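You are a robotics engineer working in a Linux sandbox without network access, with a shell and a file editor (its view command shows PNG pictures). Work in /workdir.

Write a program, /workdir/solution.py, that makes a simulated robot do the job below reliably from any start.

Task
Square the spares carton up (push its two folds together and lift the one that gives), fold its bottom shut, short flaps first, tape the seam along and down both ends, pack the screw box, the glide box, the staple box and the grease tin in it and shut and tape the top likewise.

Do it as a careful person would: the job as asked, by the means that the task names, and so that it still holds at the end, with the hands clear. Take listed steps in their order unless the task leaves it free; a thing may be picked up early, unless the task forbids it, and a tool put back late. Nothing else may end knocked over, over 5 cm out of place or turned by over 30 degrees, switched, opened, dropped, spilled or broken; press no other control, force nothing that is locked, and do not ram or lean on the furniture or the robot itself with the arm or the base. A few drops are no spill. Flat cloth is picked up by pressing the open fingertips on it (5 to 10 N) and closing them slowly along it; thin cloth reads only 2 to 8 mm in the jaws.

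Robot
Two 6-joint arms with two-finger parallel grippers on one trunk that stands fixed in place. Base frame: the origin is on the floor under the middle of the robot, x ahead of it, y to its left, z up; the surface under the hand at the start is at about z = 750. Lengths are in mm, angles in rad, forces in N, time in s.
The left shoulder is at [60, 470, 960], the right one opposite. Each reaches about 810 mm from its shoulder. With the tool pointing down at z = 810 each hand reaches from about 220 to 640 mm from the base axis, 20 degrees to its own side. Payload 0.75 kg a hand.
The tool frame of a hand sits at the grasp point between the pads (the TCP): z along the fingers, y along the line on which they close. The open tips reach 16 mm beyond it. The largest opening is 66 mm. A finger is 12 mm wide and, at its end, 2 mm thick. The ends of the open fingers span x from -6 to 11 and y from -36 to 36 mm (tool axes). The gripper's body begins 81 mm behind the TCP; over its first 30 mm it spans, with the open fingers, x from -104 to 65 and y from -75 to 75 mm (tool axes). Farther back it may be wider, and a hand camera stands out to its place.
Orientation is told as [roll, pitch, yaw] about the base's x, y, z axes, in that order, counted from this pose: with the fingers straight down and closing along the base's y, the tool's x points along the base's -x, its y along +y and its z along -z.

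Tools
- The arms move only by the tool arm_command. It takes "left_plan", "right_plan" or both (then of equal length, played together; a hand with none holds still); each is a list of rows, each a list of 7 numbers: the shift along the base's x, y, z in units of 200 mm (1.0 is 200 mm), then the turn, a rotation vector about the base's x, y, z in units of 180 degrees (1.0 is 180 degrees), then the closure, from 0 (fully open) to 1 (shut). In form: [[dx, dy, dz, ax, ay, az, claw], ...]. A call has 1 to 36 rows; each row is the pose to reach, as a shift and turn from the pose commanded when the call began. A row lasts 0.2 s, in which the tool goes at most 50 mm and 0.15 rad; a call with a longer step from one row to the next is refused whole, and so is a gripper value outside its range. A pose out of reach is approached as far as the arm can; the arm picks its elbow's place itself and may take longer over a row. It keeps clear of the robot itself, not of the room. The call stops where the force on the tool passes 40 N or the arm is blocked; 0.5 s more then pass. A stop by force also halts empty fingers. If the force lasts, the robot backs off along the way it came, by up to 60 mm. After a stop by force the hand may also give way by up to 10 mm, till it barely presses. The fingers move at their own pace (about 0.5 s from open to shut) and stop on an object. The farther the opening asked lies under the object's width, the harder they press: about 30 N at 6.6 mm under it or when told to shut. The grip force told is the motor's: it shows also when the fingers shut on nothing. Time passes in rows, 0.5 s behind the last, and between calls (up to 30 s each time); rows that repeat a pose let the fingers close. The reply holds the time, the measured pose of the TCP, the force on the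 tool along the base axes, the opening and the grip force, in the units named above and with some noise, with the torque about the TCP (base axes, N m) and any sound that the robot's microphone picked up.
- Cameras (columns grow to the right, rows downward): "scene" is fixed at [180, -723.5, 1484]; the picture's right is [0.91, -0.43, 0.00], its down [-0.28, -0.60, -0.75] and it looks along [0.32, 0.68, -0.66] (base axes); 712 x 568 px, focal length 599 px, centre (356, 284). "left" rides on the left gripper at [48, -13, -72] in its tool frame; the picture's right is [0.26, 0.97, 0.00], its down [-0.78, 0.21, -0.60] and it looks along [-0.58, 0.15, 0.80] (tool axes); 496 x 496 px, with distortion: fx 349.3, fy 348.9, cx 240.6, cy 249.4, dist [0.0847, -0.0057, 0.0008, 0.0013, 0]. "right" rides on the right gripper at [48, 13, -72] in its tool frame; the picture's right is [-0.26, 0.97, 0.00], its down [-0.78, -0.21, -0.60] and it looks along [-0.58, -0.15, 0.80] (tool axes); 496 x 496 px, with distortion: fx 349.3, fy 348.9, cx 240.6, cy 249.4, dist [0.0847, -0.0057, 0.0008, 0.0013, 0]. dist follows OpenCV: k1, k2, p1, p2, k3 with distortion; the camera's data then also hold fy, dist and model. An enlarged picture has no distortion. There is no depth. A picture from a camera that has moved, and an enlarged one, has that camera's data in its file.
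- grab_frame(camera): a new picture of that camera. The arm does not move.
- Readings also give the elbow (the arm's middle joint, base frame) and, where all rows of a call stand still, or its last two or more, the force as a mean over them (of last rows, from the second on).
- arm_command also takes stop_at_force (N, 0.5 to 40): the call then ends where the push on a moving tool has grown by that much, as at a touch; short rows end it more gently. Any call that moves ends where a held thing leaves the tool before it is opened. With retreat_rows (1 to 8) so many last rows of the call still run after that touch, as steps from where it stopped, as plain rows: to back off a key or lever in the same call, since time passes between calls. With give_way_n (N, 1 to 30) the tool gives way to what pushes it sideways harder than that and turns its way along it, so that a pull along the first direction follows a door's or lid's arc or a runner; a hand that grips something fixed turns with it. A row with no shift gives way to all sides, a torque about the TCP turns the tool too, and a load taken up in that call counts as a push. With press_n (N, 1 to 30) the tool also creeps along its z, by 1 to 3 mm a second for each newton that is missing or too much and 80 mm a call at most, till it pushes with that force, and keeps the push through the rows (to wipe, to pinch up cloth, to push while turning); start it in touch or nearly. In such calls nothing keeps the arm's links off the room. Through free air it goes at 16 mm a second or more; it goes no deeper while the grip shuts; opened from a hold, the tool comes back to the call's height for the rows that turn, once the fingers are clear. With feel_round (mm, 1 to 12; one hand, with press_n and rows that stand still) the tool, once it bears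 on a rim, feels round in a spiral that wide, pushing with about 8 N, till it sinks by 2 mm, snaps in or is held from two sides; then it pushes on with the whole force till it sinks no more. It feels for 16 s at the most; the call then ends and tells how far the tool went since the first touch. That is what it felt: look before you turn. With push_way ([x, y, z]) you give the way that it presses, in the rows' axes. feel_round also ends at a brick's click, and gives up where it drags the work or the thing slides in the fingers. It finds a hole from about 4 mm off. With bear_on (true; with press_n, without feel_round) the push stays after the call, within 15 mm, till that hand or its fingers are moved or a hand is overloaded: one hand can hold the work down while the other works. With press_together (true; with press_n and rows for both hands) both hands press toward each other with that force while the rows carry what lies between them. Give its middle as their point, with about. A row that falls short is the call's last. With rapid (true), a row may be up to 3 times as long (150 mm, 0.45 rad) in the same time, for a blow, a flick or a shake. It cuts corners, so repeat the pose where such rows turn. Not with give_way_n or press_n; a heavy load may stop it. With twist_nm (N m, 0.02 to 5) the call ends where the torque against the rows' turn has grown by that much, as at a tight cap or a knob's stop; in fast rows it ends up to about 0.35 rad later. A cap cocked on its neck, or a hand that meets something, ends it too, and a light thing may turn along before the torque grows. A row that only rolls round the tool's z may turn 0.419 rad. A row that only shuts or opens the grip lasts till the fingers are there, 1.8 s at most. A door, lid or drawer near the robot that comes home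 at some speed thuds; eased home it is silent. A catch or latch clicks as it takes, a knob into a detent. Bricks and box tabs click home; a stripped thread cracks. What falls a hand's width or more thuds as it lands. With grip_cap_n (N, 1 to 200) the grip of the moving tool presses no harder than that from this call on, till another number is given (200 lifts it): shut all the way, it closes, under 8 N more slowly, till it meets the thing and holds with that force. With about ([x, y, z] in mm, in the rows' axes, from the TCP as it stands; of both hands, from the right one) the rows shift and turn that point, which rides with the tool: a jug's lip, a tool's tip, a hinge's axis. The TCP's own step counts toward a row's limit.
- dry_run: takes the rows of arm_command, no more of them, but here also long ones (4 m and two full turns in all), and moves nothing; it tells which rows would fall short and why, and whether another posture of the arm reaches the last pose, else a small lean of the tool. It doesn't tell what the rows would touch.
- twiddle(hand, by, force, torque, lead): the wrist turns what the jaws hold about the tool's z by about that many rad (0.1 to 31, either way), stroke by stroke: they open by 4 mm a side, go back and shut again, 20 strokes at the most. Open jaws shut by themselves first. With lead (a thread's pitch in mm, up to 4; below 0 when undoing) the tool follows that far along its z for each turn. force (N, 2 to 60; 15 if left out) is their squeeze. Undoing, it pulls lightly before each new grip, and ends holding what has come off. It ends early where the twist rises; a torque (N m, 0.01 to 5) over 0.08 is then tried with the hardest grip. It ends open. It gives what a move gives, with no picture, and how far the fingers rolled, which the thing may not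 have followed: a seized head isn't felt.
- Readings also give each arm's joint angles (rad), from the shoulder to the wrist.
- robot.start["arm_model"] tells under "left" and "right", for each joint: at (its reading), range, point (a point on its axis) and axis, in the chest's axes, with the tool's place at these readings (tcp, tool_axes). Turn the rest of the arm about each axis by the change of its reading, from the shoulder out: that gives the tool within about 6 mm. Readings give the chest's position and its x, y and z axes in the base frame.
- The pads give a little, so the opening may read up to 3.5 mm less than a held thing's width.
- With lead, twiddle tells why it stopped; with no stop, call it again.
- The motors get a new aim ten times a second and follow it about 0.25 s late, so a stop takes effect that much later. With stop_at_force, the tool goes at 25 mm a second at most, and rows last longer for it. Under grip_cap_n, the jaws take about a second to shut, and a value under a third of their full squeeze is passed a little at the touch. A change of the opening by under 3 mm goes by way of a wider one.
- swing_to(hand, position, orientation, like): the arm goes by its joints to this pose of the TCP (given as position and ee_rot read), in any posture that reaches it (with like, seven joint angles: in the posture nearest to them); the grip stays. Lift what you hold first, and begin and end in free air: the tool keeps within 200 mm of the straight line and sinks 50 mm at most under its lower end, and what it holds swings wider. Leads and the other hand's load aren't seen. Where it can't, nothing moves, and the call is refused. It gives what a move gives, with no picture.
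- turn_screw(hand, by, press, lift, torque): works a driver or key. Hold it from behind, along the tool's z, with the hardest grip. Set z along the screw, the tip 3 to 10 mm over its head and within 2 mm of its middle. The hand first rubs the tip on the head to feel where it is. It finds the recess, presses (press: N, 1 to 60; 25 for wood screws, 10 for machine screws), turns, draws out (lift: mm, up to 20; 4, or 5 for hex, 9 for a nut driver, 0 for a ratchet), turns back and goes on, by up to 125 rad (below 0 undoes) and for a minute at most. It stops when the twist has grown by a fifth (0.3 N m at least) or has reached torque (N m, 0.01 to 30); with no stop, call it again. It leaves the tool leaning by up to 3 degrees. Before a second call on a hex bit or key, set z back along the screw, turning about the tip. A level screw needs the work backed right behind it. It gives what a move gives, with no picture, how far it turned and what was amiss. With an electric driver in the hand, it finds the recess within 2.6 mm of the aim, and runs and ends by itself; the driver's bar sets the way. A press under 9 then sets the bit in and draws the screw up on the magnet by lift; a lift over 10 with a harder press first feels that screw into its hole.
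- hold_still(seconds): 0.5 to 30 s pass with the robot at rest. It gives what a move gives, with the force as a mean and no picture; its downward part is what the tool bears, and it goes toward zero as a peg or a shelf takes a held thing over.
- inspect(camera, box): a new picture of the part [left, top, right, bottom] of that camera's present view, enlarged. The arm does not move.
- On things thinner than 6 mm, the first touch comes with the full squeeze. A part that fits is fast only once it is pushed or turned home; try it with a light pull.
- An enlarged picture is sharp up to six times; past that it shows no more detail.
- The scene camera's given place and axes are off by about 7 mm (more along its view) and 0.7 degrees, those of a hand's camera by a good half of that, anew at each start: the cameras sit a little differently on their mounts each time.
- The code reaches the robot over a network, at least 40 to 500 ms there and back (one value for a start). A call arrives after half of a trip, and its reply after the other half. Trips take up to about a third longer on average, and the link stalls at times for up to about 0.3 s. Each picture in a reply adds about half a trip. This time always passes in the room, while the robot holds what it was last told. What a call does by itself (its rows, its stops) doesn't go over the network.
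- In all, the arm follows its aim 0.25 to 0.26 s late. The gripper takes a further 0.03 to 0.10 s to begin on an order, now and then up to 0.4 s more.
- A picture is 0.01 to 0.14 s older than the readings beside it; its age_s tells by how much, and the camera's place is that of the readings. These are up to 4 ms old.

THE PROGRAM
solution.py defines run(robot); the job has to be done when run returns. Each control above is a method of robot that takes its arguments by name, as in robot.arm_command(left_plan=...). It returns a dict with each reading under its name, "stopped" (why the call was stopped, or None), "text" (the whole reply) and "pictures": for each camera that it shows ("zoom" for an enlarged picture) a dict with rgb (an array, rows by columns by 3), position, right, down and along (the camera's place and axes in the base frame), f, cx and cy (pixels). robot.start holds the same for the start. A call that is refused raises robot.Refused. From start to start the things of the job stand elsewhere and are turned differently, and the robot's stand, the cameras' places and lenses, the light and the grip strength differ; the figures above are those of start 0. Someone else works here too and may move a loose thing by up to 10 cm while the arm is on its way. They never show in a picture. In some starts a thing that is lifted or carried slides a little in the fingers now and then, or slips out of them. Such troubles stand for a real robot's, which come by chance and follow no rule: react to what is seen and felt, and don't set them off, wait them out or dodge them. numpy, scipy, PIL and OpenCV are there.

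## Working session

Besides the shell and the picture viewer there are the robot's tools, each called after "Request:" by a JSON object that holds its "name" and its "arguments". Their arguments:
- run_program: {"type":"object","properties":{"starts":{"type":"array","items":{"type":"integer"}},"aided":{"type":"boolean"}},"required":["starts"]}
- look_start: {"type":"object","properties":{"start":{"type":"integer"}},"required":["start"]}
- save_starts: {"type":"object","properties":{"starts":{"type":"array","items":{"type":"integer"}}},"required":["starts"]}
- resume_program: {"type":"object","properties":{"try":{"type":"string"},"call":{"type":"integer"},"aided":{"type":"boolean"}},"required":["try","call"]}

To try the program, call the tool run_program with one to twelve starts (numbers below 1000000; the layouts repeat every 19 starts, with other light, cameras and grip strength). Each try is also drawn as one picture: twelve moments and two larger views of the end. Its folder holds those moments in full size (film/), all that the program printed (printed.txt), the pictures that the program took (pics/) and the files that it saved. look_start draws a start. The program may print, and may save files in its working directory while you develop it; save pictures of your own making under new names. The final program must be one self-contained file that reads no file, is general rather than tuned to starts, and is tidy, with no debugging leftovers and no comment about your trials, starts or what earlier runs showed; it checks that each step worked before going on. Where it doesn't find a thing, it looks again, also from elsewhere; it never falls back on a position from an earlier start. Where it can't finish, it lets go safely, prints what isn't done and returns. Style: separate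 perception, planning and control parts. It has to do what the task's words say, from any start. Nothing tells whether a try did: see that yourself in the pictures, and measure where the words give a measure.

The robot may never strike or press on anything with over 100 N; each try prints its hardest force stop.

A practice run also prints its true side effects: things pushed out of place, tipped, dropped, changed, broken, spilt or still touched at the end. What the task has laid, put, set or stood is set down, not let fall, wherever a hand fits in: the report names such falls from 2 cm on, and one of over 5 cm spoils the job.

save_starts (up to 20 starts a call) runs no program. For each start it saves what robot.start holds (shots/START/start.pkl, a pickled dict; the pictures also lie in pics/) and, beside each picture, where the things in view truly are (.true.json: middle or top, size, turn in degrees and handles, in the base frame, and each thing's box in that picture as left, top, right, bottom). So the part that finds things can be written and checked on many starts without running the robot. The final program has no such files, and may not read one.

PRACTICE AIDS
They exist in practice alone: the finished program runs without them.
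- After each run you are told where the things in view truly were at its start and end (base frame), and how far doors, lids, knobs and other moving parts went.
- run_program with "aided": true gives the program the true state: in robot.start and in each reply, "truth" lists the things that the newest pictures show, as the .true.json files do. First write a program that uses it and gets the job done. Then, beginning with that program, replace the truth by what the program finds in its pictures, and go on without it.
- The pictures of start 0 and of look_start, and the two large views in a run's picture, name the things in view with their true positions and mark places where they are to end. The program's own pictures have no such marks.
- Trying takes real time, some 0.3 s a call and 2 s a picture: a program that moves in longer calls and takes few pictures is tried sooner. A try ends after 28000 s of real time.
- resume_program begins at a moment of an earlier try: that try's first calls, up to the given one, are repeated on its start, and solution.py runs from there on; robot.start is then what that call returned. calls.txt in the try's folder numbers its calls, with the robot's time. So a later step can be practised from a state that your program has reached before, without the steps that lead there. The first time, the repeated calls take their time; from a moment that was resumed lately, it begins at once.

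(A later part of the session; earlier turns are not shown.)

```bash
cd /workdir; cat src/g_arms.py; echo -----; cat /tmp/w.py; echo -----; cat b.sh v.sh; echo ----; cat dev/spy.py; echo ----; cat dev/st184.py; echo ----; cat dev/r182.py
```

```text
# ======================================================================================
# Control: the arms
# ======================================================================================

class Arms:
    """Moves the hands in true coordinates: undoes the zero errors and the joints' lag, and makes the rows."""

    LAG = 6.3e-5  # rad by which a rising joint trails its command, for each mm of lever on it

    def __init__(self, robot):
        self.robot, self.last = robot, robot.start
        self.calibration = Calibration(robot.start)
        self.sent, self.aim, self.rising, self.lead, self.flipped = {}, {}, {}, {}, {}
        self.claw, self.load, self.astray = dict.fromkeys(SIDES, 0.0), dict.fromkeys(SIDES, NOTHING), set()
        for side in SIDES:
            self._rest(side)

    def _rest(self, side):
        """Takes the readings for the command, which is then known only roughly."""
        self.astray.add(side)
        self.sent[side], self.aim[side] = read_pose(self.last, side), joint_angles(self.last, side)
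        self.rising[side], self.lead[side], self.flipped[side] = np.zeros(2), np.zeros(6), self.aim[side][4] < 0

    def _take_reply(self, reply):
        self.last = reply
        why = reply['stopped'] or next((key for key in reply if 'out of reach' in key), None)
        if why:
            for side in SIDES:
                self._rest(side)
            raise (Slip if 'left the tool' in str(why) else Trouble)(why)

    def pose(self, side):
        return self.calibration.hand(side, joint_angles(self.last, side))

    def command(self, side):
        return self.calibration.hand(side, self.aim[side])

    def opening(self, side):
        return self.last[side + '_opening']

    def holds(self, side):
        return len(self.load[side]) > 0 and self.opening(side) > 12

    def look(self, side):
        data = self.robot.grab_frame(camera=side)['pictures'][side]
        joints = posture(side, camera_pose(data) @ self.calibration.mount[side].inv(), self.flipped[side])
        return self.calibration.place(Picture(data, side, joints, self.opening(side)))

    def swing(self, side, joints):
        """Goes to these readings of the joints, and so gives the command a known value."""
        goal = forward(side, joints)
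        angles = Rotation.from_matrix(goal.R @ TOOL_DOWN).as_euler('xyz')
        self._take_reply(self.robot.swing_to(hand=side, position=goal.p.tolist(), orientation=angles.tolist(),
                                             like=np.insert(joints, 2, 0).tolist()))
        self._rest(side)
        self.sent[side], self.aim[side] = goal, np.array(joints, float)
        self.astray.remove(side)

    def _lead_rising_joints(self, side, pose):
        """The command that takes the hand on to this pose."""
        q = self.calibration.readings(side, pose, self.flipped[side])
        self.rising[side] = np.clip(self.rising[side] - (q - self.aim[side])[1:3] / 0.004, 0, 1)
        self.aim[side] = q
        lever = (pose.p - 110 * pose.R[:, 2] - SHOULDER[side])[:2] @ vec(math.cos(q[0]), END[side] * math.sin(q[0]))
        levers = vec(lever, lever - 59.5 * math.cos(q[1]) - 300 * math.sin(q[1]))
        return forward(side, np.clip(q - np.r_[0, self.LAG * levers * self.rising[side], 0, 0, 0], *JOINT_RANGE.T))

    @staticmethod
    def _divide(ways, step, twist):
        """Cuts ways of equal length, each with its start, into even steps."""
        steps = {side: [] for side in ways}
        for i in range(len(next(iter(ways.values()))) - 1):
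            gaps = [way[i].gap(way[i + 1]) for way in ways.values()]
            n = max(1, math.ceil(max(max(d / step, a / twist) for d, a in gaps)))
            for side, way in ways.items():
                steps[side] += [way[i].toward(way[i + 1], (k + 1) / n) for k in range(n)]
        return steps

    def _row(self, side, pose):
        base = self.sent[side]
        return np.round(np.r_[(pose.p - base.p) / 200, rotvec(pose.R @ base.R.T) / math.pi, self.claw[side]], 8).tolist()

    @staticmethod
    def _ways(left, right):
        return {side: [way] if isinstance(way, Pose) else list(way) for side, way in zip(SIDES, (left, right)) if way is not None}

    def move(self, left=None, right=None, step=36.0, twist=0.125, claw=None, hold=0, **options):
        """Both hands pass their way points together, and then stand still for so many rows."""
        ways = self._ways(left, right)
        self.lead.update({side: np.zeros(6) for side in ways})
        self.claw.update(claw or {})
        for side, closure in (claw or {}).items():
            ways.setdefault(side, [self.command(side)])
            self.load[side] = self.load[side] if closure > 0.5 else NOTHING
        count = max(len(way) for way in ways.values())
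        rows = self._divide({s: [self.command(s)] + way + way[-1:] * (count - len(way)) for s, way in ways.items()}, step, twist)
        rows = self._divide({s: [self.sent[s]] + [self._lead_rising_joints(s, pose) for pose in r] for s, r in rows.items()}, 49, 0.148)
        rows = {s: r + r[-1:] * hold for s, r in rows.items()}
        while next(iter(rows.values())):
            n = min(next((k for k, pose in enumerate(r[:36]) if self.sent[s].gap(pose)[1] > 2.9), 36) for s, r in rows.items())
            self._take_reply(self.robot.arm_command(**{s + '_plan': [self._row(s, pose) for pose in r[:n]] for s, r in rows.items()}, **options))
            self.sent.update({s: r[:n][-1] for s, r in rows.items()})
            rows = {s: r[n:] for s, r in rows.items()}

    def together(self, pairs, **options):
        self.move(*zip(*pairs), **options)

    def go(self, side, way, **options):
        self.move(**{side: way}, **options)

    def grip(self, side, closure, **options):
        self.move(claw={side: closure}, **options)

    def travel(self, height, left=None, right=None, flipped=False, **options):
        """Goes to the goals over all that is below this height. Wrists flip with the arms drawn back."""
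        goals = {side: goal for side, goal in zip(SIDES, (left, right)) if goal}
        flipping = [side for side in goals if self.flipped[side] != flipped]
        if flipping:
            pitch = 0.4 if flipped else -0.4
            self.travel(height, **{side: forward(side, (*PARKED, 0, pitch, 0)) for side in flipping}, flipped=not flipped)
            for side in flipping:
                self.swing(side, (*PARKED, 0, -pitch, 0))
        for side in sorted(self.astray & set(goals)):
            self.go(side, within_reach(side, lifted(self.command(side), height + 15, self.load[side]), 580))
            self.swing(side, self.aim[side])
        self.move(**{side: way_over(side, self.command(side), goal, flipped, height, self.load[side]) for side, goal in goals.items()}, **options)

    def track(self, left=None, right=None, gain=0.9, again=0, tol=2.0, free=0 * Z, **options):
        """Passes the way points one by one, each led by what the readings have lagged so far, but for the free direction."""
        ways = self._ways(left, right)
        count, leads = len(next(iter(ways.values()))), {side: self.lead[side] for side in ways}
        for i in range(count + again):
            aims, worst = {side: way[min(i, count - 1)] for side, way in ways.items()}, 0
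            self.move(**{side: Pose(q.p + leads[side][:3], spin(leads[side][3:]) @ q.R) for side, q in aims.items()}, **options)
            for side, goal in aims.items():
                now = self.pose(side)
                miss = goal.p - now.p - free * ((goal.p - now.p) @ free)
                lead = leads[side] + gain * np.r_[miss, 0.7 * rotvec(goal.R @ now.R.T)]
                self.lead[side] = leads[side] = np.clip(lead, *np.outer((-1, 1), [30] * 3 + [0.1] * 3))
                worst = max(worst, np.linalg.norm(miss))
            if i >= count - 1 and worst < tol:
                break

    def touch_down(self, depth, **starts):
        """Lowers the hands from these commands till each is held up."""
        for down in range(0, depth + 1, 3):
            self.move(**{side: pose - down * Z for side, pose in starts.items()}, step=4, hold=1)
            starts = {side: pose for side, pose in starts.items() if self.pose(side).p[2] - self.command(side).p[2] < 2.5}
            if not starts:
                return
        raise Trouble('no ground was felt')

    def park(self, height, *sides):
        for side in sides:
            self.travel(height, **{side: forward(side, (*PARKED, 0, 0.5, 0))})


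-----
SNAP = False
def main(job):
    A = restore(job); note(A, 'start', ['right']); gun_truth('')
    job.eyes.views(job.height, job.gun_home @ vec(-60, 30, 30), 480, 32, left=-10)
    grip, *way = gun_arc(job.gun_home, GUN_HOLD, 6); off = A.command('right').p - grip.p; log('off', r1(off))
    try:
        for i, pose in enumerate(way + [way[-1] + 55 * Z]):
            A.go('right', pose + off, step=15); note(A, 'w%d' % i, ['right']); gun_truth('')
            if i in (3, 5): left_pic('w%d' % i)
    except Trouble as e:
        note(A, 'stop', ['right']); gun_truth('stop'); left_pic('stop')
-----
#!/bin/bash
cd /workdir; cat src/*.py dev/dbg.py "$@" > solution.py; python3 -m py_compile solution.py
#!/bin/bash
# v.sh cols height [glob] : log and sheet of the last run
cd /workdir; d=${D:-$(ls -d runs/* | tail -1)}; echo $d; cat $d/log.txt | cut -c1-${W:-330}; tail -n 8 $d/printed.txt | cut -c1-300
rm -f view/a.png; f=$(ls $d/${3:-v*}.jpg 2>/dev/null); [ -n "$f" ] && python3 sheet.py ${1:-4} ${2:-380} $f; date
----
import traceback, time as _time
def _st(s):
    return '%s [%s] m=%.2f d=%.1f' % (s.name, r0(s.state), s.match, s.doubt) + (' %s%s' % ('L' if s.lying else 'S', 'c' if s.lower_shut else 'o') if isinstance(s, Carton) else '')
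def _true(s):
    T = {t['name'].replace('spares carton ', ''): t for t in Ear.last.get('truth', [])} if hasattr(Ear, 'last') else {}
    T = {**TRUTH, **T}
    try:
        if isinstance(s, Carton):
            l, r = (vec(*T[n]['centre']) for n in ('left wall', 'right wall'))
            return ' | true %s yaw %.0f' % (r0((l + r) / 2), bearing(r - l)) + ' ' + ' '.join('%s%.0f' % (''.join(w[0] for w in n.split()), t['now']) for n, t in T.items() if 'now' in t and abs(t['now']) > 2.5 and ('flap' in n or n == 'left wall'))
        if isinstance(s, Item):
            t = T[s.name]; return ' | true %s yaw %.0f' % (r0(t['centre']), t['yaw'] + 90 * (t['size'][1] > t['size'][0]))
        if isinstance(s, Gun):
            g = T['red tape gun']; return ' | true %s yaw %.1f' % (r0((level(*g['centre'], g['yaw']) @ Pose((141.5, -50.5, 0)) @ Gun.ROLL)), g['yaw'])
    except KeyError: pass
    return ''
def _wrap(owner, name, after=None, before=None):
    get, put = ((lambda: owner[name]), (lambda f: owner.__setitem__(name, f))) if isinstance(owner, dict) else ((lambda: getattr(owner, name)), (lambda f: setattr(owner, name, f)))
    f = get()
    def g(*a, **k):
        if before: before(*a, **k)
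        out = f(*a, **k)
        if after: after(out, *a, **k)
        return out
    put(g)
G = globals()
def _now(): return 't=%.0f c=%d' % (Ear.A.last['t'], Ear.calls)
SNAP = True
def _snap(tag):
    if SNAP: last = Ear.last; scene(tag); Ear.last = last
_wrap(G, 'recognise', lambda out, g, p: log('    see', _st(out) + _true(out) if out else 'NOTHING ' + _st(g[0]), _now()))
_wrap(G, 'discover', lambda out, g, p: log('    disc', _st(out) + _true(out) if out else 'NOTHING ' + g.name))
_wrap(Eyes, 'confirm', lambda out, *a: log('    conf', _st(out) + _true(out), _now()))
def _hl(out, fits, pics, *a):
    if fits and isinstance(fits[0], HeldGun):
        log('    hold', 'NONE' if not out else '%s m=%.2f d=%.1f' % (r1(out.state), out.match, out.doubt), 'first m=%.2f n=%d' % (fits[0].match, len(fits)), 'o=%.1f' % Ear.A.opening('right'), _now())
        if out and 'red tape gun' in TRUTH:
            _snap('hold'); T = true_gun(out.frame); H = T.inv() @ out.hand; log('      true', r1(H.p - GUN_HOLD.p), r1(np.degrees(rotvec(H.R @ GUN_HOLD.R.T))))
_wrap(G, 'best_of', _hl)
_wrap(Eyes, 'survey', lambda out, e, *a: log('    survey doubt %.1f' % e.arms.calibration.doubt, _now()))
_wrap(G, 'tape_cover', lambda out, *a: log('    cover', np.round(out, 2).tolist()))
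for _n in ('lift_fold', 'overbend', 'carry', 'slide', 'splay_long_flaps', 'fold_short_flaps', 'fold_long_flaps', 'take_gun', 'lay_strip', 'put_gun', 'set_down'):
    _wrap(G, _n, lambda out, *a, _n=_n, **k: (log('   ', _n, 'done', '' if out is None else r1(out), r1(list(a[1].floor.values())) if _n == 'lift_fold' else '', _now()), _snap(_n)))
def _attempt(self, name, work, is_done, _f=Job.attempt):
    def work2(count):
        log('==', name, count, _now())
        try: work(count)
        except self.troubles as e:
            log('   TROUBLE', repr(e)[:150], _now(), '@', ' < '.join('%s:%d' % (f.name, f.lineno) for f in traceback.extract_tb(e.__traceback__)[::-1] if f.name not in ('g', 'work2', '_take_reply', 'call'))[:150]); note(self.arms, '    '); _snap('trouble'); raise
    return _f(self, name, work2, is_done)
Job.attempt = _attempt
def run(robot):
    job = Job(Ear(robot)); Ear.A = job.arms; Ear.job = job
    try:
        if 'main' not in G and 'STEPS' in G: steps = job.steps()[:STEPS]; job.steps = lambda: list(steps)
        main(job) if 'main' in G else job.run()
    except Exception:
        log(traceback.format_exc()[-1500:])
    log('END', _now())
_wrap(G, 'short_flap_angle', lambda out, c, side, p: log('    short', side, out))
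WATCH = {}
import sys as _sys
def _watch(out, arms, *a, **k):
    f = _sys._getframe(); names = []
    while f: names.append(f.f_code.co_name); f = f.f_back
    hit = next((n for n in names if n in WATCH and n != 'parts'), None)
    if hit and 'travel' not in names:
        K = Ear.job.carton.pose; s = '      %s' % _now()
        for h in SIDES:
            s += ' | %s e=%s F=%s o=%.0f' % (r0(K.inv() @ (arms.pose(h) @ vec(3, 0, 16))), r0((arms.pose(h).p - arms.command(h).p) @ K.R), r0(force(arms, h) @ K.R), arms.opening(h))
        if WATCH[hit]:
            _snap('w_' + hit); s += ' || ' + ' '.join('%s%.0f(%s)' % (''.join(w[0] for w in n.split()), t.get('now', 0), r0(K.inv() @ vec(*t['centre']))) for n, t in TRUTH.items() if n in WATCH.get('parts', ()))
        log(s)
_wrap(Arms, 'move', _watch)
def _pack(o):
    if isinstance(o, (Shape, Pose, Bench, SimpleNamespace, Calibration)): return ('@', type(o).__name__, _pack(vars(o)))
    if isinstance(o, dict): return {k: _pack(v) for k, v in o.items()}
    if isinstance(o, (list, tuple)): return type(o)(_pack(v) for v in o)
    return o
def _unpack(o):
    if isinstance(o, tuple) and len(o) == 3 and isinstance(o[0], str) and o[0] == '@':
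        x = G[o[1]].__new__(G[o[1]]); vars(x).update(_unpack(o[2])); return x
    if isinstance(o, dict): return {k: _unpack(v) for k, v in o.items()}
    if isinstance(o, (list, tuple)): return type(o)(_unpack(v) for v in o)
    return o
def _save(job, name, *a):
    st = {'step': name, 'job': _pack({k: v for k, v in vars(job).items() if k not in ('arms', 'eyes', 'troubles', 'steps')}),
< truncated lines 265-283 >
...34.5, 33, 0) - g['handles'][0], math.degrees(math.acos(T.R[2, 2])) - g['tilt'],
                     57 * (T.R[1, 0] * math.cos(yaw) - T.R[0, 0] * math.sin(yaw)), x[3:] * .03]
    return make(least_squares(res, np.zeros(6)).x)
def _tlog(out, S, point, hand):
    if not G.get('TLOG'): return
    if TLOG > 1: Ear.E.grab_frame(camera='left'); Ear.E.grab_frame(camera='right')
    _snap('tape'); l, r = (vec(*TRUTH[n]['centre']) for n in ('left wall', 'right wall')); K = level(*(l + r) / 2, bearing(r - l))
    B = hand @ S.hold.inv(); T = K.inv() @ true_gun(B); top = vec(0, 0, 51.5); z = T.R[:, 2]; want = S.bearing(*point) @ S.hold.inv()
    pickle.dump((Ear.calls, point, _pack(S.box), _pack(S.hold), _pack(K), _pack(T), _pack(hand)), open('tlog.pkl', 'ab'))
    log('     want', r0(S.box.inv() @ want.p - top), 'read', r0(S.box.inv() @ B.p - top), 'TRUE', r0(T.p - top), 'lean %.0f y%.0f t%.0f' % (math.degrees(math.atan2(-T.R[0, 0], -T.R[2, 0])), math.degrees(math.asin(z[0])), math.degrees(math.asin(z[2]))),
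        'slip', r0(np.degrees(rotvec(B.R.T @ K.R @ T.R))), 'box', r0(S.box.inv() @ K.p), '%.1f' % (K.yaw - S.box.yaw), 'L', r0(force(Ear.A, 'left') @ K.R))
_wrap(Strip, 'steer', _tlog)
----
START = b'c%0Q&eRLGn6;DDEq6CdWQ_vh5J&37nhW*NBp{Z{m;v@tk1?A8{TsFIJv&%_#HoLQu1%qidCea}#%~0ETs?9klpd5OXq7tl=7FztkvSMrt+KLe&fQASb`KIq{HnW64{I7i{Cv#`+$Gi7;?|tuXL-N|2GZV<FS90aCAxR7bpj#=ElO<RuDT`l8N=T4q<`_BS_0`ZLIRawHC;3GG%$y|_vz;><a;!!Zewd6_GiRxwQV=?VB2rs|^o&*mRyUc*g9+e2G3bIwB+tm@V-^uJGk%R&1N{=^VgvYLrVkSn5d+Zg^H<HxvDr8ivx?qfP_rEKdAaEGOF2$|RW%F|pUn9dV#{nZ6Q_{(+zjj>wvYEQars6Y@h4x~4pvu+E0DI;!XZIxftf=BCbP}XA&H=`${UA`*>2-z7;?-;uE3Bp!)C^TQ=u3%Bo>N|v4B3znvf126KBEx5cKjjejGen3=AA9F@#P&H$$^J3?BOZGJMcx7CW|CU@<Y%h_*8qu`@QSo%m$2#-d{Am~15CJhRn~<2RYC`4}IU7lx!99X>{mqHV(Hkg}j6&N|}45|b8?k%d=bpv6QTFzUa>QfREGP~=2O5fa#v$H&#IQlaDuywpH=0w2j>L|cgkFDQ@G6)zD6fy(>$ezWns0G@1`mXu!79WxD?Z7owoTs=UU0@(K(ygCK&E+sVEG;vgT-OA5}%{Q+SR7E46pahiD^%brN{QM_9c*!>nD|212Hw`Ox8bj1H^+;XsML~`3eD1|B7M_l22;gFe^w#p#X9abc7U$`S_|s!ZD+7Oe8OplyrvT28ccb-zz}L6XAo-3caSzHj#5V$!uN@#<fwyiUI17Ah2E#C2-xCxSc~ctlHzI&XHG=sTvmOUI_;xq-27IGIejp*<x*l^4>KFt=n2(QZ91MDd7?d-IcaIMB%;7ym9XpW^9{sxAD}cl9@@y1~4)*^4{P~%sxu;^G3E=F*L>g&L`PcMYUw9kUi>|RKj_xdqV~?2463~87!#%#ir~}&=AgV_2tr{}AZo{%fd{9H=Zd>26?4rD(QYUQfYfLVV9gA%!NG1oNoEGr8q;L@Jh3}Y@kPG@DA=6?G%US+#O(4QKTw)M%HQ{Q>=L`m&5k*dS1ffgxhooTGB`F<>oI)fOd92?}MLLwyghr((u~KPL7AU!;iKSy26|YfFaZ8Z^#41T1yVBB3xntzSLZz&%Z0;qr$iLDANvUipn)m@m^@%`FCq^r;l_$mO>f#l|mQzSN6z_De8Smz`>h~%{+U|-^?;BHhO#SeVPtL4fen8cLAlk`pafSaX%7uSi@T=Qf_o*A#mGKjtUxMv#u1OutI;hgEoz)^L$dR=>HvZzLCBN+j?KiHpy>idz>WNu<JRcwKr`m}gRLaej^!!M2)uFdXcv`wit_XUo?V)ce&MN2#DFRr(=7G<C>@E*$F~?_WWH*SJ12q&k%Pji5t8J9{J$tEb^|_f*Q1h3IudO;U0B(`z9!<8ktE0ki_C5XkHl6JUJ3g8QC-uFf=0DtBlAiPh7#)89upYP15&A&){--X$?{=z6Q)Br@Zyh09dlw0OxR>-BL(e~f1jf)44UFf(Z{fdDoRi(Y(3OHsp*!Zb{qD5s(B`e67rVQ7g_>8CeXP$m7bvGv9lxIU5Qr<Dlp4_us}(sl=ydy>h=^rs13ja|axy-nzh9!7Yk5-eg>^hBcwhS{6ZLxqHoGdK>aK2Fqyu1r6Qdphqe_%}cSY$tV~>Ez>-&qjOYeg8q-jlA`}#(isKxJ@cfQK?finoaI}h#vQ?{LN`u3CmgG9B_b3PoFuX6@#98?aa%iD-^mgHp9Ms#X#!w<t5=%(JYwzvOWqW-3Ct9~!<^=v_1cwu~MT~7+WsmD#p32Z}Jx6c+2Puu`e>d^fIwFA8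;O}w}LN6l>l&j@l*s~4`1{-ks5Yyq5<t$*6EY3Y@ZZ+hl;eYVa1+yXQqrR{Gh@vL&dtJz)f;Ifz9I|M%Q*}tCK8~XbQvdGH-zA7~@`7*XMU%!kJJ;gc~hO^^5ycYZ3sciJ9f0bQ<AzBoaU1MMu=}LtWL3*`Pw)8yHj-)c8wu?@4l>IatXCmoL+e7W4Ad{VSzSz||{Bl$WbzXu!r=~4G{Be~42F}kf&Kewht*bRYNmtia2fkc3tEFHblEa63_9g*r*?70{A+wWdp9u<c?8k?+!9qQ|X^OP4_2m76T5C-{I#<3$0LL$J#r^9iqZm^|)jl^JAX?~x@)*e#U}N?w4V?*$cu*UKuaiWv+MyplRAyCBEp&GQH2ypljY7B4AchSefcZn&jax%Uw^Vh-zQ*i981|OqKHEY^GRsR(Pg<9SMzYEkJC|<Xp&!Y<%e?guZx~ScT7R7__hdfaR)n<foZpm~(FMI*|F=8K`}XBM)icyn>AJce#=de-jlgy<(#BA&_dF+cJ>`!w?fKfY?+xkLL9LYv*xb(hEIM}WX=c+lkFggsHuUZqv7Lavoz$<#-FVmb>0b$8|GyJHeB%c{`(EvI4Q;SLO8Q9vUtKu)`kb!!1+e+~+tNCd!k24*TH$JjYvbEVZD8}hy5_aK8x|!`(iN&Vs_P@~-phVD9ijxd=%Ew8w^!?&*x2rw{J<lQe{L2){h`iYL*WZ_N6%pDnm4<5#rhU)U9T2D_Wmy^yPm#W$)RvK%>5U2G=YH'
STATE = b'c$~$0c|6tY*S4vM1_>n{l_ZX_Ng1*iB1J-oip;i|ZOjlM<IdDZsZ5oqlqOBG?+%&=DMb^}Kq(C>O}snqb$;*jdC&8lp1<Dx$2oRi_P)OByN2t!)*UaD$DYeK{EFo$u?5{+{5WiW;IPGvT>QLUSuUa8fdQOfmqz&qh6RKU|0v|=;Tg(d3b2JN14BH9|A{|{!<G&R^AFmnzQHY!<)Q8$<`?Si!eY5><gmwXV0pL&284vN!rVeR+c@k|!@tR43kSH5{K__t8Q&I;5x*-Zg=5W8GUGQB+`?gwXOD6Z-5BKY>rVtc7jx25N3II8`Smy!78Wapc(39AnDK>jT+@uEWSd&;nmyYT;u}|-s=uR5-nr;2jqbK09NuL%zcq(Bjw$}@o0t-Re~+19GKV=e&B!#<t?l$_$0ml+)3ogio4dKKnH6<E!#lZ7*&nAB_q}Db&pu*pv+^qAPJ;hbZgf4v>G-EhGMj<XUiZeSdP*1f@%)|qo>e`JU*8p$!n;Y9w-@tQn3y8G2r)(f;k&mCfAbV~x$$j}G)y5gGgUD$Um4=(mTlkKGlH5q{eQyz7d!6KWXC4%#iM=KH@0+h8}@W&*Rndfayi?KkMS_a`0Ho{&AH0GB$lAQ`%pcXy;%7?zq37Kg|y>?qm#S1i=gNDjKhCp4r2?sxr7WqWTx;x<DJZV5)1zGB$%@Q^c=>P--u=K@x?QouWTCrZ04MQ{xp5w@0RGt4gc=ui5o|7u!W*LSb_f?h|wcK)BMJ;Qh8Gx&-H(N#qQx_H%7x)Sw}r%U&c(YR*7dNISkuc_spY_+Za<PGfrgw#o_*UF!1xN=k*FZvXZ%Nt2g<Kmvdu${bQH<uA~0k?t$IO_ebq#>~F4(jI_&V>>1Og_EW!-I|6mIn~T2(%Y}md_eTv0J0DaxEQe;B$AcG5{v;D>yENa9w)~ApJuW!>>+SVTj1tdNC%m3?bLTw{y+=Gdx#!x>vVW!Lmj<Cz=ew>jB&SI2R1<Ds81hFdiyRE&{xQI~+cL3>`>AxUzQeJ<A2lx&|BhBSM!x^k$rYeqS)}RqNDVd$?+z-wYyBH&Prd!T=bBX$xBbq}wntaHxu>%GE=MPJa-EA?YZTwVWf(S$8Eoyk!WGr|`eo+RdhVRD10jo~d>I`{;~y+g>EdR;-6NA){C_2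;NC-19%+K9}_1mEqG2Js@DK{13he8sESfhb2J|S_*m?PYO2k&4b8hdM~k72Ont=OZ9b#>aAH!2k#MRW1}5I^hW5byfh04v%1OAWa6I=*Mv+r`ZL_4ogqP=nd)jN;{dz-PMR`J~)tUPZX>T*Rtm{5#s?JJuO|=Y3n)g3s@3R4><cq^#c{=<mYC_iwK0uN>fAw_uJtU^UN^ORwX5Mu|sZ=Ewh_{T1pkmPdd`NXS35OL;T-;jcBEp}@yCFIDUM%Pl9teCD_Q=8RI%U*1+}EmRI;6JA`Du`U5+ciXu}wM@d<VI#U_>~T^Mdt1M^z?NJb@3dd;J{wr)9~Peq$b&<+%^oWsamYudj05qlUS!}$!=?W1v7mkD<CKG{d89n+(;Mrkbwqdk^sJ{f98$BVFs%G~F5GK3)tq#-5LP|r4;W{2fPAXIq#iJ<nAkM73bVcT5b+&Fsy|0%6T!Hi?}{eJNX6M5gW?Z3aFZCw>hU|1RWG<;z#mO^y>XXJ`j$^V5B9zhbxVS;d(X=M>1juTETXq9dE*FAb?;8*;Q%Ko*(RH)b&&r~hQ-4H?N`M;IS!f7tC-FjI8#V44ozaaF9u{6fJD*K;<~t9Q0u|xGdk-8h~MCI_NhyTHJgX5lpY))`mOz$Vf`%Pdf99CnJRyfPEv(&`!ay}e%FRoNnvD(P*}0}>PWK8x%;anpBH>xd~QO~&IBURmDO&axP)wuXPh^wOC{d|EjK@C*#e7|g-a%$$OQL^lI)2sJIL$xM?34;x#X$C)K@|0^GKzb<h1W3oE%tQGT~hHc49hd*$pe+_vLSp?}<^gAxer-dSx*_B)jj(D2b13!oA(*x7;Ee(v3?lAF^CU)~)0poGQ5*?k`v*!NUOoVm|lQCN6<X-$V}baKPQw4bq(?0SdS5jsCGOlQ3vLNYXfrugqobURVa>Lz3^$U3?14qt@Ad%qW4h)$8=+u2+*r+v&FjOE(h3_jw_klzd<f3-s2P<UpOJ)?=o87-^T8K6w_zlW7gsP8;lefR))bs?08hD8Etv6rE>4<O5TGB(2#>K3aaNe94y%yV$)>nGU(I`0&NhlDQ>B?rXxr8)Ern(|tAV9~y<E)Lz>@;bANZG&Gfcm{COJT@>99+h@VEQ_rV0XRjgCoKrry7zdO4-^J3cTC&L@ncJ}se?&uc(m?uqJ!|q);@a%y4Ym+@NLYl21LRdV%g5#!fUi{gOCAnb9QJ)#_l#r+o8@TPV3|uqX<cAGU>sDw%MN~19%Ud~qp;6)<#EUwklmD1-bJJ=R!@An=rn0sb=Ev_bp>(u`8i)ja4TtbTsSUws2VapE}pAUSxao%l-J!aj0ZLOW68675=hosUp3u&P4Zy=+q1T>Q^}u+`r{u~B|+|%-QjZ#vSG;`c*Hi`O>~U6E*xC2lXMu46<%?5Hz`{kvwG6zdLqMCx2RGoB_=^<x3*>M0Vn3ARZbQm<bAzF{!1ZuFwDLA=gy-UMDF&JiYwcgWJ1(Aul@tUB&>S}>qM_B2z(3+=HY<TCYkAa^_oyIufKtZ1NLZ&N$sAW1WnOnI66AnWESlYSQnTN(`Xzd#ugmv>F5KIdkbR*#IBR=vY-2w&D}{VH`-Wlntg$=bmz9zXQY92j7rCvIgL=A^kI|Q^&*ldby>>mZXz@fDp_Rh_amTuW97+yThKmVU~C)e0n&0)UP?_4CWp0T_c}*elk)VE;6zR#c~<efC5I^lT~qd{>2|n~5RarP{+c4<w|DWV_kSgVl6<jmc}D>(eSGP2L68mXT`qG}peKl^t=)XLw!jx|zFT!(@_Ymss}}58Jy#9<zGV`T2rrn`zVcJ%em_vX7;?3y-<HH&UZQRj>Ost>3k#(<%8@n3mrCztSOfM+><?HM*)$)<&^Rpch+9+u?;x!Ez>h5TdU#UtE>zV#0ggR*X!OXTfG7<7vGBY$ug*KF1pS>a!&nKI69>}b$r$fl@)P2+L48yA;j_W^(B*xhCf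;W!M3?M|ep6mZ?w_-a=<zHeTjywT?%gVeXeIZO%k8CbI(ThFnap0WT=V|Jiyx&#@r!=br`9Uyo)&g}(d>AVwE50yp@+fn&^y}rqGl*)b;zqKyOw~QrW0#$Q36r_vuWv@4c_23^h)dG(WRjE<h2eD2Qe#TDb)ts6Q<3bWF8K3GH{LEX<nTaaYJSaIG4Z<IxnzKUZnj2>jLuu;~;u)X@#puF}&ZlyJ&u=J-mMMeEn80V{&x;iM_rd9weouUSXi74C2l$T=c{-5K=2%Fz(1}fV^h4*<~wPP}B}r+L62-6xW6uzf`s-3fsl@XUuaZ6`a)64~A;s!Iy0oRqP7cW)=0%+FT$ZMeXMGNg?Fw7yX3S<5xh`$+l~HRer>AzGItKi~(E};&S(ussbE{J8!qm4Gcv0TQ=t#kpxZWxvqKu3Ab~u-t3=6NbrIkcjYyR-!Ac-D^{{()!k`5+mqLmH=8wI%q+DdN-CnYTAI#)bJLm5i>0(rVt>H8ctrC7<3LU(?1*hGf!#S%UMzVP3#~2}FYOTBN4opWr1kQQV9g!(_kV1%B3E2W#EYDK$b`?`!8-h!gxi+2v{#r#jz8X-#vc?6J8esqmy<BKBQzyHqAG^yF1|NISv``N=V;vIT#6z5wa*s4nGpid<}P8(vPdN-4m4J%M9v49lRr9J-WiaSw@s_o#aWSryNjOglL{kBr}TEIymNpuvy@71uQn;Y;Gj_Ks7TaR#1wcqpxS!jc3pl=C>8Wo;^BaA?>F{;G-g5~C%dHjWEcsi`~l}C&I?!CC$T?ZUA(0EfN?PGJoxBa$#y6-Z~Hi}K9xA9D<|kowI>?{V>rgXjv#o=%+sSHoO~1Qo>jSLKJh$$`No%138dv!sO*dEcnBeBM|;hZVav-{VYL-m<gLHu$|G{=B(x^(aK6u0lE<gK`r)P&xYhX-+=Fw8!Uz47+Prw+jN<IS*lb9?J(}{dYPB=bye=ZlZ<j`FCvO)&?;ik4w*9$R=4g|#V=BKi9$o>lx@q1#9ME#hZNq^*^Fgi8<S!l$*yK>BCukZ2&ar`$=NKgu<Wb&~Kj7TFPv-^p$r-diU|nE7U>s&#2yS>(co2LqO#ZZ2d<|Kj6)S#2LlY#ky8Mo+gn$#f*L-u(0(hKln86%~g3^{=2cM-;<VWnZGMi=br0%Mmk=TSSAlLIMRruOwP*@UQ9zA{w>{keto{^A9<R2a*L5p+1+2G=>8dXgwkrYY4%P<AT#PIh^cRN6C!=+Cpx8k70H#_$5B{$OIHg%lgL<2adcy67_h57KuQ%)2Q2YI0CRF@F6fSiBp?a9MIeDuEw+YAH~b3blPF(V$3PwG=1h5P~M=3zQ7uurDa{?JS7!jt9$#$np%;?xg``$2wdL;QGl2q=78F#Q{!A%ynGPM5G(fKQXJE!!L80WGp_85~VF@?zt-tJ+tY#M3)DNbapMoY0g1;K}iU7pF_L?d5!+a7O!!8DWV;K=q!-Y>jo`l2yHS`+hGnb=K{jD`E}dgP3wbnl3=<745nQpZ!77LnUN?y)}8kHIcBL$pEP)&uL|XGQ{+gYzhwtadI6JoMf*+c6a4Y=iwk~J1g#4j&~*+KYy-EXk@}y%BxK%pF|#o{DDK~rYM~k*e9_+xX`-5e84!ooNz|D-XaJRLhYJAN3JD_Str%X*GQ9ZXH_+h?OjXuKhOT7;^{izToC#8B*qzD%NqNB-0Dj_Z4^Ep33Meg?P3S#ig}Uc7q*oK1~`*jN;+Q}dw9>QaoM62&Qij1A98Hj_9q#$Es8&(Yc81`A+midtR+G#&Rrdxrv(<{BNk^0Pb0Nn0Y#GoXAsreU7b7}pvUd{w115>)Hs+3@Nj_r!UsZ9rK{k~#hW&+EN6oHVu12$<devw?o$3BO6O)eofnsBpTz!vb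)iV}0ppMv?`AsluW*RH5#hYsWG*Z-+vCQR4F~B>@)9PtA*4>SeXC(>46!i}yx%jJ1=VNXJeQfh88}_0$%!soprS~#HF!e=45}%*j*85J$9$2tQ;OnAXzME0LK_2kz4@AqrI8E#m3m=n_Si@`ygIRC5x);9T-&34vU3TT9aip}bkdYe6_{W$^H@0f;hU3PWHOh)UmvY`I7m*L_?(GvdHkhRazf6f7}!U37U~P+)mtf_L>{F^`2)^PoEO+9u|Hs4B+-1pIFM)6-;Y-*z$>ky_`q57K&NuPRB^Bd(b?J*5n!!F<Yo0|_o<13z^y=uFad4Q9Y~+mDz68pqsFVmtLTz5*6~Nw)_DTEplfEZxgn8$;u0@&v7a$*Pl7nxS)6<rAbuxfmH<28hR5R%KNwS_+D83Z(Z^Mt?l;RtTADoSG+w~NLAKk~FF9EyPpY#ni1Ba`S^s|14TCCVu<Klbv7r{A-b9^+`l6NcYF)}Fkw?v;`~l}C&I|05pJ{)<y1;zEICw6&7g{$h4$_a*+~AuZO-_qCD@O1ok}<j)=J&kM<naspAx>5@$eup)dE?S_Xi^bj8G$#M*l_jgzJqKiC9&%`1_{Jf?@;Z>)61ZDxw?I#p$nXKULJL*C;{Bg_or0&`jeS$EhbYM3?U{q&_+&a1zE$6_4t(!PwYdE1o7fva!}N{ZfqPmaU!N)w>E+>^YqV58b|=t-KaNFXQ@(sfxJ43^2s@rM<IW}xry@v`y}=Utc%4oA21Gmy2m0PRY$`4N9|=jIq@*#A&KEXo<_cR<(w9=N+fx<q7&X^B@+`LL($980T3{@A#{pTI$3vp<G}>wP<ZlrOoh9=5s|Eab|g&9kwi!uXhy2Ulj~6nHPmM^!RcMJgWXMS!uLJa+?HP#JR`iP@NmEci?{Nn!5Wb9{bvmi2iUqgw@UmB0sYzW<{Q)F3HlGHyHRhV&N@K#1@da-lgOixKYXWi6Xyl?N$d~0v@S3oFb<WO@<$Ieq`*MxK1r1T4oTl9_oQ2qO)SbIz9?p8lf@a*l7mOBA$fjBS;&!GvNW<+Kks%5^oylM|F~gJB8?<;wa<By<93erlY^4UdbSit(>DZqS3I-)_G%f)Dx4|sbFvj&u}{n7;ee-3fA$7iYr*>q9#eTZ;M@083l7ZZ%@d1L8=8-%5cFZte^^9yw;t7-`>4)BeSy3h`6Tiv<PYw2ZsNSaJ}E)_1J(uR1I8h-C}^sT<N+9r-#D~za623bB<Hl|7sKu8k85?U@?p}ml2Ir5iy+!3v2l7s2|01t+;rS2dk8<2&y-G!g=PD)lRi6V!`R&!GjD1nlTc}Ir-_@_f}vs=cYB04IV~&R%)>#v<PR#mR}&?-8_sF*aFB8S?-R(xH1goy9rjyS4xk@}J`DN~sJl^bqRv8nfxH^|<aElTkU!wu#Cd^z68i(z1?B_BVZLlez#PRq`1D|mhxp7L01jr49<M(Rsf)f%3SPelK3R5OFxXN^_7{wwy-wE`7%TgqDz&d6Lk$|K@{7}8-|<&2FFozxSyjX_MwlP0IJ;?Kj^%2SZ*cV&4k8-0uqj+Xn+ye~zUSc}oR_)ju}3!(?bGvaO`pmJ^yScxLLUbGhYqT{QE#HovY`3`c{TD$<WW;8f55q^L+1tdN$d|;7nlzihcnxEY`33P0{M+`A`8t=fuY^y$*Tsdp=WTEkT9c^s2OY*tX~iY;a}Q!J>+^3hjR5!r)AmjGVZZy;(1S4{Lor3sV*FD%qnS$4_`?p%j^8YL1H8hOnD%$NBADeyyW2^P15W})s!R>f7-51CnX!kQ-2bDxiacUp$`*8{Rh<Ds5ghsjp(cbsxK-iuSPzJJPP^42|71%UYOH9iTwfV0`nn{#zEm+(#J~nXakjn^Pp_)6_AK3zp2l9M)DnNKdO12gF?$}<NNQcNnu5UN~cN=*%5zF+~-3L^fc_$oLIyKzdaTacRE6dmCh7t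)`keOx3x|_PDK~AbXvrhf;R{qN-sS1z!rMlYo6qHTmS9TqCXi-eYq*rk3t`2HuWExsP0C+d6Via)E9#)BfJ{<B=RWa4>&h*UZl`IDM9-~8m$Y=hd*f?cFs6@zs~MGOt12~cD$mIY<X2*JN>{;Sa48QwkzZ>vg4e3dAdUh*j<d+a$UL+{KKwCYwRz8tcBNI-WY8rCPvSlcsNK!#(oQpb)F<`E60<EgQ&lX4KjL=M7H^dH9suN1@x;|P@fk4NmJ^}DN;WQeHio~P<Nx=jHf!wlj@77lvh8Yd=hyS@`v?wZsNSaKG{$E1J(uR1ID3!?sFwhYahh9IYx&XHIm5Oi^--lGT^i6i9FJnOYANyd`jU9C(@oPPCCrLLd+bKuJ=9+1mpGY(mWgx8kgJ1GB<=XR+Hj+IKb}f4#9%<L^#;_p`-p{3TdLgJ^Iz?(>hXr(uDeQ=trRsgZ=~RZq%Eovru0kuSP!UOnDUYhYxga;=HJ&eNuz=2doRshj<!?o|hdhxxr;%F?4a=vV2ccXf$vs=7%!`Ez|J66YK%`tg~*;$M=G})9e0j;Q-iOV=u(RL8`eG#(!Mw=Sug*i}jygMg~4ylK*(gi1a6^uJ0q}fcuL%)VD{!x}W;AWz?U%Pkp&2>POX3ALc9dAM~m2?xT7Wbr$Li<khb!pOiozMfn5HO`I1Iv`=Dxz`BT{`G9eV_|cJ}XuJpRMrcj1=nR2<9}do1tx`^INXg_(&axqbWnaU(T317@oQ4<=2RX+4<d*3y4z1#98+ka$+Od%WR}0n=o$*@CWk);#_c&Q}e}TR|`qiq`r$v7feL3`_(1$_)0d+U(P1ISaFOXLwpFBo+6!HhY#*w*+^I|9VN!lN<E_Tp-z&Hpry*pigsQ|R@?PR;0*i7u3r5NI~U16dB;y{boRb)a#q6`lQS=uCLaVlmBS+JnZmxqJoiN)o4abt*rR&(4f&t&MQ`>YFekAwRQY3keGqJH%Z>eCuhe-eE;JL*TF4}<=L0M*@xsNO`Kh57<{HS$R@%A+bNf55p}NaqFi$u+b;U|nE7U>y2cp=V2H9faJvD&3v@X5hViWy90^21MuPscSqO5ZRd3_x!^Tu81(FiiZO-o69YFW-(!<*J}|O*AOy5_j<{6pA|~?I1+S!v6A}s=vQy1K5aSmCudM!?l$$K(1)?4{zE?1-QrYl%2J($`r<9+)yOAbP#%T+;T4^mI4`hIa%g|JPU`~mVJnS;e%(g<wJ{aIF`4s3{R0c+E-%wL(Yb`Y^U~qWuIOVFrQJBr!$H1ZiBVqIWk52ticjQqECbwc;$9E;S-8jXr~3<M>f0w$zZ!j7^e1bmFDFa=DD+{_e^8^kJDTcEeyX!jUm&kWK8ZXE`2)^Pb2=}uPhx-2q;-M$fN>~Fo**f+)fZxR&fxNJz;i3rBv)x^$bS)M&%*)p>R!lw_g)F(y9U>c6SpF`=f(Xd?)7k=HHYqTaDQ=_`u6Boqfd+eq&fBF(2qhN2K@)r-Ck60qRv8nfxH^|qyyzq$RBWS;=I5<iTwfV;t!e+7zeSWvqrysDek5X?nNeZK~nIh%`YF~+LybtCcX`VFH+=}A4G89jeB0)Z=RxiJvF+|!aWY|FVMF~zZ!j7^e54mLq7_A81x?|Qr(Su)0gTj)ECIB%PF5k9u-3Q1I|sH7uYAUKXlN#ctP`_j>e(uNlRQ!l>$tt%-7-JfN3O2)@4uy__M!>E;H031$6I^`)=Ix;(jxh?)7k=Wl8rqxW7Q(9{uWF)Tc#%(vbRc=trRsgZ=~RZq%Eovru1XQeKUG@+{?1$RFD1+{Ae?n)b;O+8?kkFdr}upXC{5zkDhEsF^*wwGrTzX<jvHAc5fdhdXrduTA&eWpvLgO81+%*XyPGEZpP7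)BOed_UKomPn%8sN%ZB=k3t^?{Rh<Ds5en(@lk!DMtL>z$#0ZLA%DQRiSq*cB=!fa3ptt(7>9$q<I0IZ2$Yn~RvtYkmf$%MJpX`uf82Ll(mgNkH<jsL5BFKP$HD!DI`!>OQ@<L0TJ$H;ms>*pDD+{_f6%468};Ths<TjEAg}&N`J^`GQOF-~ZsNSaKKYsU2doRshf*2`$&ifYd`D7X_|)ZS4;Cws^^a$XhL1iOiu3dFne{r%QN7v9HTIHJ@ng0zdKG84=>|Pzh<`|b`dGAu@u2zr?v#M144)Xi)_Zx)+_Z7AD`c&%GEB@Co&9iKfGEq{%v>AS!RVEqo;mdDFGgmv|Fns!&lzWgFG&T6bTCN2+R&iXa;}WE=1^5?H)G$8mzsS+ml^MLUso@0IKvP->X7&RazD4jE+$8S+rjN``t#oOkXFXoKUT-T`_akupEc-X5dE6b)P3%C&`=jcjcok#WycGyRZ9;4fOiukaq+5+b0@y!+N{lrP^s(YPVvpWd%*M|H|d3oy36aoxJ$a~59xZ`<W`%-4%R(g%T3Q+t8ZD>%@w#F*q5{UKG*O?j{K6W4o2DI#7<4V2V6WuD(DmFI()u%w3`bnG%(=Tq1(|$BR>uw$_)v13HA7g*p3-FR%SZ)W%rC5DiQFw$n?ZOkUL3#6JqP-oB}iSCOy}#TuxRDb>66Mw1t`*Gj<>QY73t6&Z$2?+d{n0^aqE}E`w`<!Mo;NFd2E2qx?2{2Y7MP*rI-c5gx1!A<VE)-n&u$E}?Er4pWRhI>gPz&xOU=#`|(35l{24EA+hHFgVFPQ0!6efnlzp9Oltqm!7C}i-jb#j$9f(EbHnK@ar=K*rN=Ge;Ph#?CIz7TL)+#RXXS8wMW6pbZ@D~a7!|Lp7~iC{QKcKQJt-#`ORF$y$WrKaMH)%qc8fNi`V)7$Je{R5B-kzWO;aOh@`hUj7uXDMj|jeB9P_#_qE|a?1-S(gjs=pe!qhI8+VI;Ir81kBX|3b{Tp{H`8Z8QtUZUDe&kaD8T`-P()V1v{@>l_(D1A8KX>cu!SoJr=Q#2J3$Q1w_Vy3*^RRI7_Xr7caT_@pE)?|Zi1=^Z)mxkDt5;tp!+-h0pp@UZD|`n3_Kbe_8487XNBvVx{g?RjZ5%-g#UuYGu7Jlq|2Y!Om%kf?Tj~G*gTVa!zr6pBEqMPP!;Q-;Y`9qoE(;s(RLt`K_wz=Le4dg+@e6Lx?M(p1&(~eDjwQ{04l383Qs9-`+LSwv`HT~~8{5RD-x@i%dt{_~=8p-_lX>)Pq=7I`j{M^a<J0*$?QQ?*Dk3}-8<>Iqzm<ULm$p{%Urc}n+h2as`WiO^!zA@LVjsTRuYGGrA45$~Q~E5k=I`>M?-_XgH)9_brv85bjrGIG'
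----
def restore(job):
    import base64, zlib
    st = pickle.loads(zlib.decompress(base64.b85decode(STATE))); A = job.arms
    A.calibration = _unpack(st['cal']); vars(job).update(_unpack(st['job']))
    A.last = Ear.E.hold_still(seconds=0.5)
    for s in SIDES: A._rest(s)
    if A.opening('right') < 40: A.claw['right'] = 1; A.load['right'] = GUN_HOLD.inv() @ GUN_POINTS
    return A
def gun_truth(tag):
    last = Ear.last
    for c in ('right',):
        r = Ear.E.grab_frame(camera=c)
    Ear.last = last
    g = {t['name']: t for t in r.get('truth', [])}.get('red tape gun', {})
    log('      gun', tag, {k: g.get(k) for k in ('centre', 'yaw', 'tilt', 'foot_top_z')}, 'q', np.round(joint_angles(Ear.A.last, 'right'), 2).tolist())
def left_pic(tag):
    left_pic.n = getattr(left_pic, 'n', 0) + 1; last = Ear.last
    cv2.imwrite('v%02d_%s.jpg' % (left_pic.n, tag), Ear.E.grab_frame(camera='left')['pictures']['left']['rgb'][::-1, ::-1, ::-1].copy()); Ear.last = last
```

```bash
cd /workdir; ls -d runs/* | tail -3; cat runs/120*/log.txt | cut -c1-260; grep -n "def note" -A10 dev/dbg.py
```

```text
runs/119_start193
runs/119_start194
runs/120_start184
start t=295 | r p=397,-495,770 e=0,0,0 a=0.0 F=1,0,6 o=22.8
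      gun  {'centre': [459.0, -479.0, 779.0], 'yaw': -1.0, 'tilt': 0, 'foot_top_z': [750.0, 808.0]} q [-0.08, 0.33, 2.26, 0.02, 0.39, 2.96]
off [-2.0, 0.9, -3.1]
w0 t=301 | r p=399,-497,791 e=-2,-2,-4 a=1.8 F=-2,-2,-12 o=22.4
      gun  {'centre': [462.0, -478.0, 791.0], 'yaw': 1.0, 'tilt': 10, 'foot_top_z': [736.0, 845.0]} q [-0.08, 0.27, 2.24, -0.01, 0.48, 3.01]
w1 t=302 | r p=406,-497,815 e=-3,-3,-4 a=1.5 F=-4,0,-11 o=22.6
      gun  {'centre': [468.0, -478.0, 808.0], 'yaw': 1.0, 'tilt': 16, 'foot_top_z': [736.0, 881.0]} q [-0.07, 0.22, 2.2, -0.01, 0.58, 3.01]
w2 t=304 | r p=416,-495,838 e=-4,-2,-4 a=1.4 F=-8,-1,-9 o=22.9
      gun  {'centre': [477.0, -477.0, 825.0], 'yaw': 0.0, 'tilt': 22, 'foot_top_z': [736.0, 914.0]} q [-0.07, 0.19, 2.14, -0.01, 0.67, 3.02]
w3 t=305 | r p=430,-494,861 e=-3,-1,-2 a=1.5 F=-10,-1,-5 o=22.8
      gun  {'centre': [488.0, -475.0, 842.0], 'yaw': 0.0, 'tilt': 30, 'foot_top_z': [735.0, 949.0]} q [-0.06, 0.17, 2.06, -0.02, 0.77, 3.03]
w4 t=306 | r p=446,-492,882 e=-3,-1,-1 a=1.2 F=-19,0,2 o=22.9
      gun  {'centre': [501.0, -474.0, 857.0], 'yaw': -1.0, 'tilt': 38, 'foot_top_z': [735.0, 979.0]} q [-0.05, 0.17, 1.98, -0.03, 0.84, 3.05]
w5 t=307 | r p=456,-491,894 e=-10,-2,-7 a=3.4 F=-27,1,2 o=22.6
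      gun  {'centre': [510.0, -473.0, 865.0], 'yaw': -2.0, 'tilt': 42, 'foot_top_z': [736.0, 994.0]} q [-0.04, 0.2, 1.89, -0.03, 0.94, 3.07]
w6 t=308 | r p=469,-490,951 e=3,0,-4 a=0.7 F=3,0,-12 o=22.2
      gun  {'centre': [524.0, -471.0, 925.0], 'yaw': 0.0, 'tilt': 39, 'foot_top_z': [799.0, 1050.0]} q [-0.04, 0.14, 1.77, -0.03, 1.09, 3.04]
END t=308 c=22
10:def note(A, tag, sides=SIDES):
11-    s = '%s t=%.0f' % (tag, A.last['t'])
12-    for h in sides:
13-        m, c = A.pose(h), A.command(h)
14-        s += ' | %s p=%s e=%s a=%.1f F=%s o=%.1f' % (h[0], r0(m.p), r0(m.p - c.p), np.degrees(m.gap(c)[1]), r0(force(A, h)), A.opening(h))
15-    log(s)
16-TRUTH = {}
17-class Ear:
18-    A = None; calls = 0
19-    def __init__(self, robot):
20-        self.r = robot; self.start = dict(robot.start); self.Refused = robot.Refused; Ear.E = self
```

```bash
cd /workdir; ls runs/120_start184 runs/119_start184 runs/119_start184/film | head -60; cat runs/119_start184/printed.txt | cut -c1-300; sed -n 138,152p runs/119_start184/calls.txt | cut -c1-200
```

```text
runs/119_start184:
calls.txt
film
film.png
pics
printed.txt
solution.py

runs/119_start184/film:
00_0s.png
01_39s.png
02_91s.png
03_139s.png
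04_209s.png
05_301s.png
06_378s.png
07_525s.png
08_727s.png
09_895s.png
10_1044s.png
11_1188s.png

runs/120_start184:
calls.txt
film
film.png
log.txt
pics
printed.txt
rec.pkl
solution.py
start.pkl
v01_w3.jpg
v02_w5.jpg
Trouble on try 1 to tape the bottom: stopped in row 12 (right hand): the force on the tool passed its limit at 40 N (the readings are from after the stop); the commanded pose is now the measured one
The carton is packed, shut and taped.
138 287.5 s arm_command
139 287.6 s grab_frame
140 289.1 s arm_command
141 290.1 s arm_command
142 294.1 s arm_command
143 296.9 s arm_command
144 298.4 s arm_command
145 300.6 s arm_command
146 301.4 s swing_to
147 303.0 s arm_command
148 303.8 s arm_command
149 304.6 s swing_to
150 307.4 s arm_command
151 307.5 s grab_frame
152 310.3 s arm_command
```

View /workdir/runs/119_start184/film/05_301s.png

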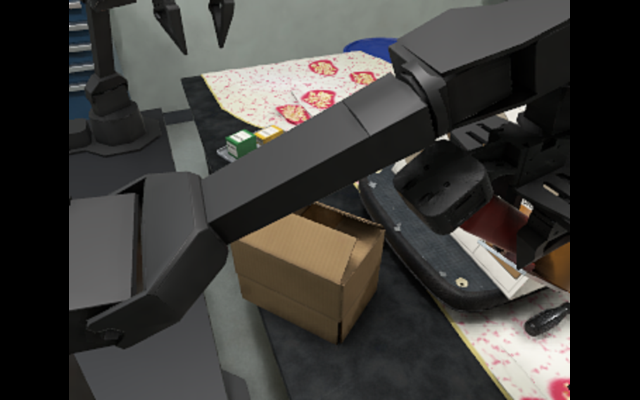

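```bash
cd /workdir; ls runs/119_start184/pics | grep -v json | tr '\n' ' '; grep -n grab_frame runs/119_start184/calls.txt | head -50 | tr '\n' ';'
```

```text
000_left.png 000_right.png 000_scene.png 005_left.png 006_right.png 008_left.png 009_right.png 012_left.png 013_right.png 016_left.png 017_right.png 019_left.png 020_right.png 023_left.png 024_right.png 027_left.png 028_right.png 031_left.png 032_right.png 035_left.png 038_right.png 041_left.png 042_right.png 073_left.png 074_right.png 095_left.png 097_right.png 117_left.png 118_right.png 137_left.png 138_right.png 161_left.png 162_right.png 164_right.png 168_right.png 181_left.png 183_left.png 198_left.png 199_right.png 201_right.png 205_right.png 215_left.png 217_left.png 219_left.png 254_left.png 256_left.png 268_left.png 269_right.png 272_right.png 291_left.png 292_right.png 311_left.png 312_right.png 322_left.png 323_right.png 331_left.png 332_right.png 335_left.png 338_left.png 357_right.png 360_right.png 379_right.png 381_left.png 382_right.png 385_left.png 389_left.png 407_right.png 411_right.png 429_right.png 431_left.png 432_right.png 436_left.png 439_left.png 457_right.png 461_right.png 479_right.png 481_left.png 482_right.png 485_left.png 488_left.png 507_right.png 510_right.png 529_right.png 531_left.png 532_right.png 548_right.png 592_left.png 593_right.png 595_right.png 598_right.png 608_left.png 610_left.png 612_left.png 645_left.png 647_left.png 659_left.png 660_right.png 662_right.png 4:4 6.0 s grab_frame;5:5 6.2 s grab_frame;7:7 9.9 s grab_frame;8:8 10.0 s grab_frame;10:10 13.7 s grab_frame;11:11 13.8 s grab_frame;13:13 20.0 s grab_frame;14:14 20.1 s grab_frame;16:16 24.0 s grab_frame;17:17 24.1 s grab_frame;19:19 27.4 s grab_frame;20:20 27.6 s grab_frame;22:22 33.4 s grab_frame;23:23 33.5 s grab_frame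;25:25 39.1 s grab_frame;26:26 39.2 s grab_frame;28:28 56.7 s grab_frame;30:30 68.7 s grab_frame;32:32 75.2 s grab_frame;33:33 75.3 s grab_frame;57:57 123.9 s grab_frame;58:58 124.0 s grab_frame;75:75 172.3 s grab_frame;76:76 172.4 s grab_frame;93:93 217.4 s grab_frame;94:94 217.5 s grab_frame;111:111 245.2 s grab_frame;112:112 245.3 s grab_frame;133:133 271.8 s grab_frame;134:134 271.9 s grab_frame;136:136 278.2 s grab_frame;139:139 287.6 s grab_frame;151:151 307.5 s grab_frame;153:153 310.4 s grab_frame;166:166 343.2 s grab_frame;167:167 343.3 s grab_frame;169:169 349.3 s grab_frame;172:172 358.7 s grab_frame;181:181 383.2 s grab_frame;183:183 386.9 s grab_frame;185:185 389.5 s grab_frame;217:217 459.8 s grab_frame;219:219 462.7 s grab_frame;230:230 491.0 s grab_frame;231:231 491.1 s grab_frame;233:233 497.7 s grab_frame;251:251 547.5 s grab_frame;252:252 547.6 s grab_frame;269:269 595.5 s grab_frame;270:270 595.6 s grab_frame;
```

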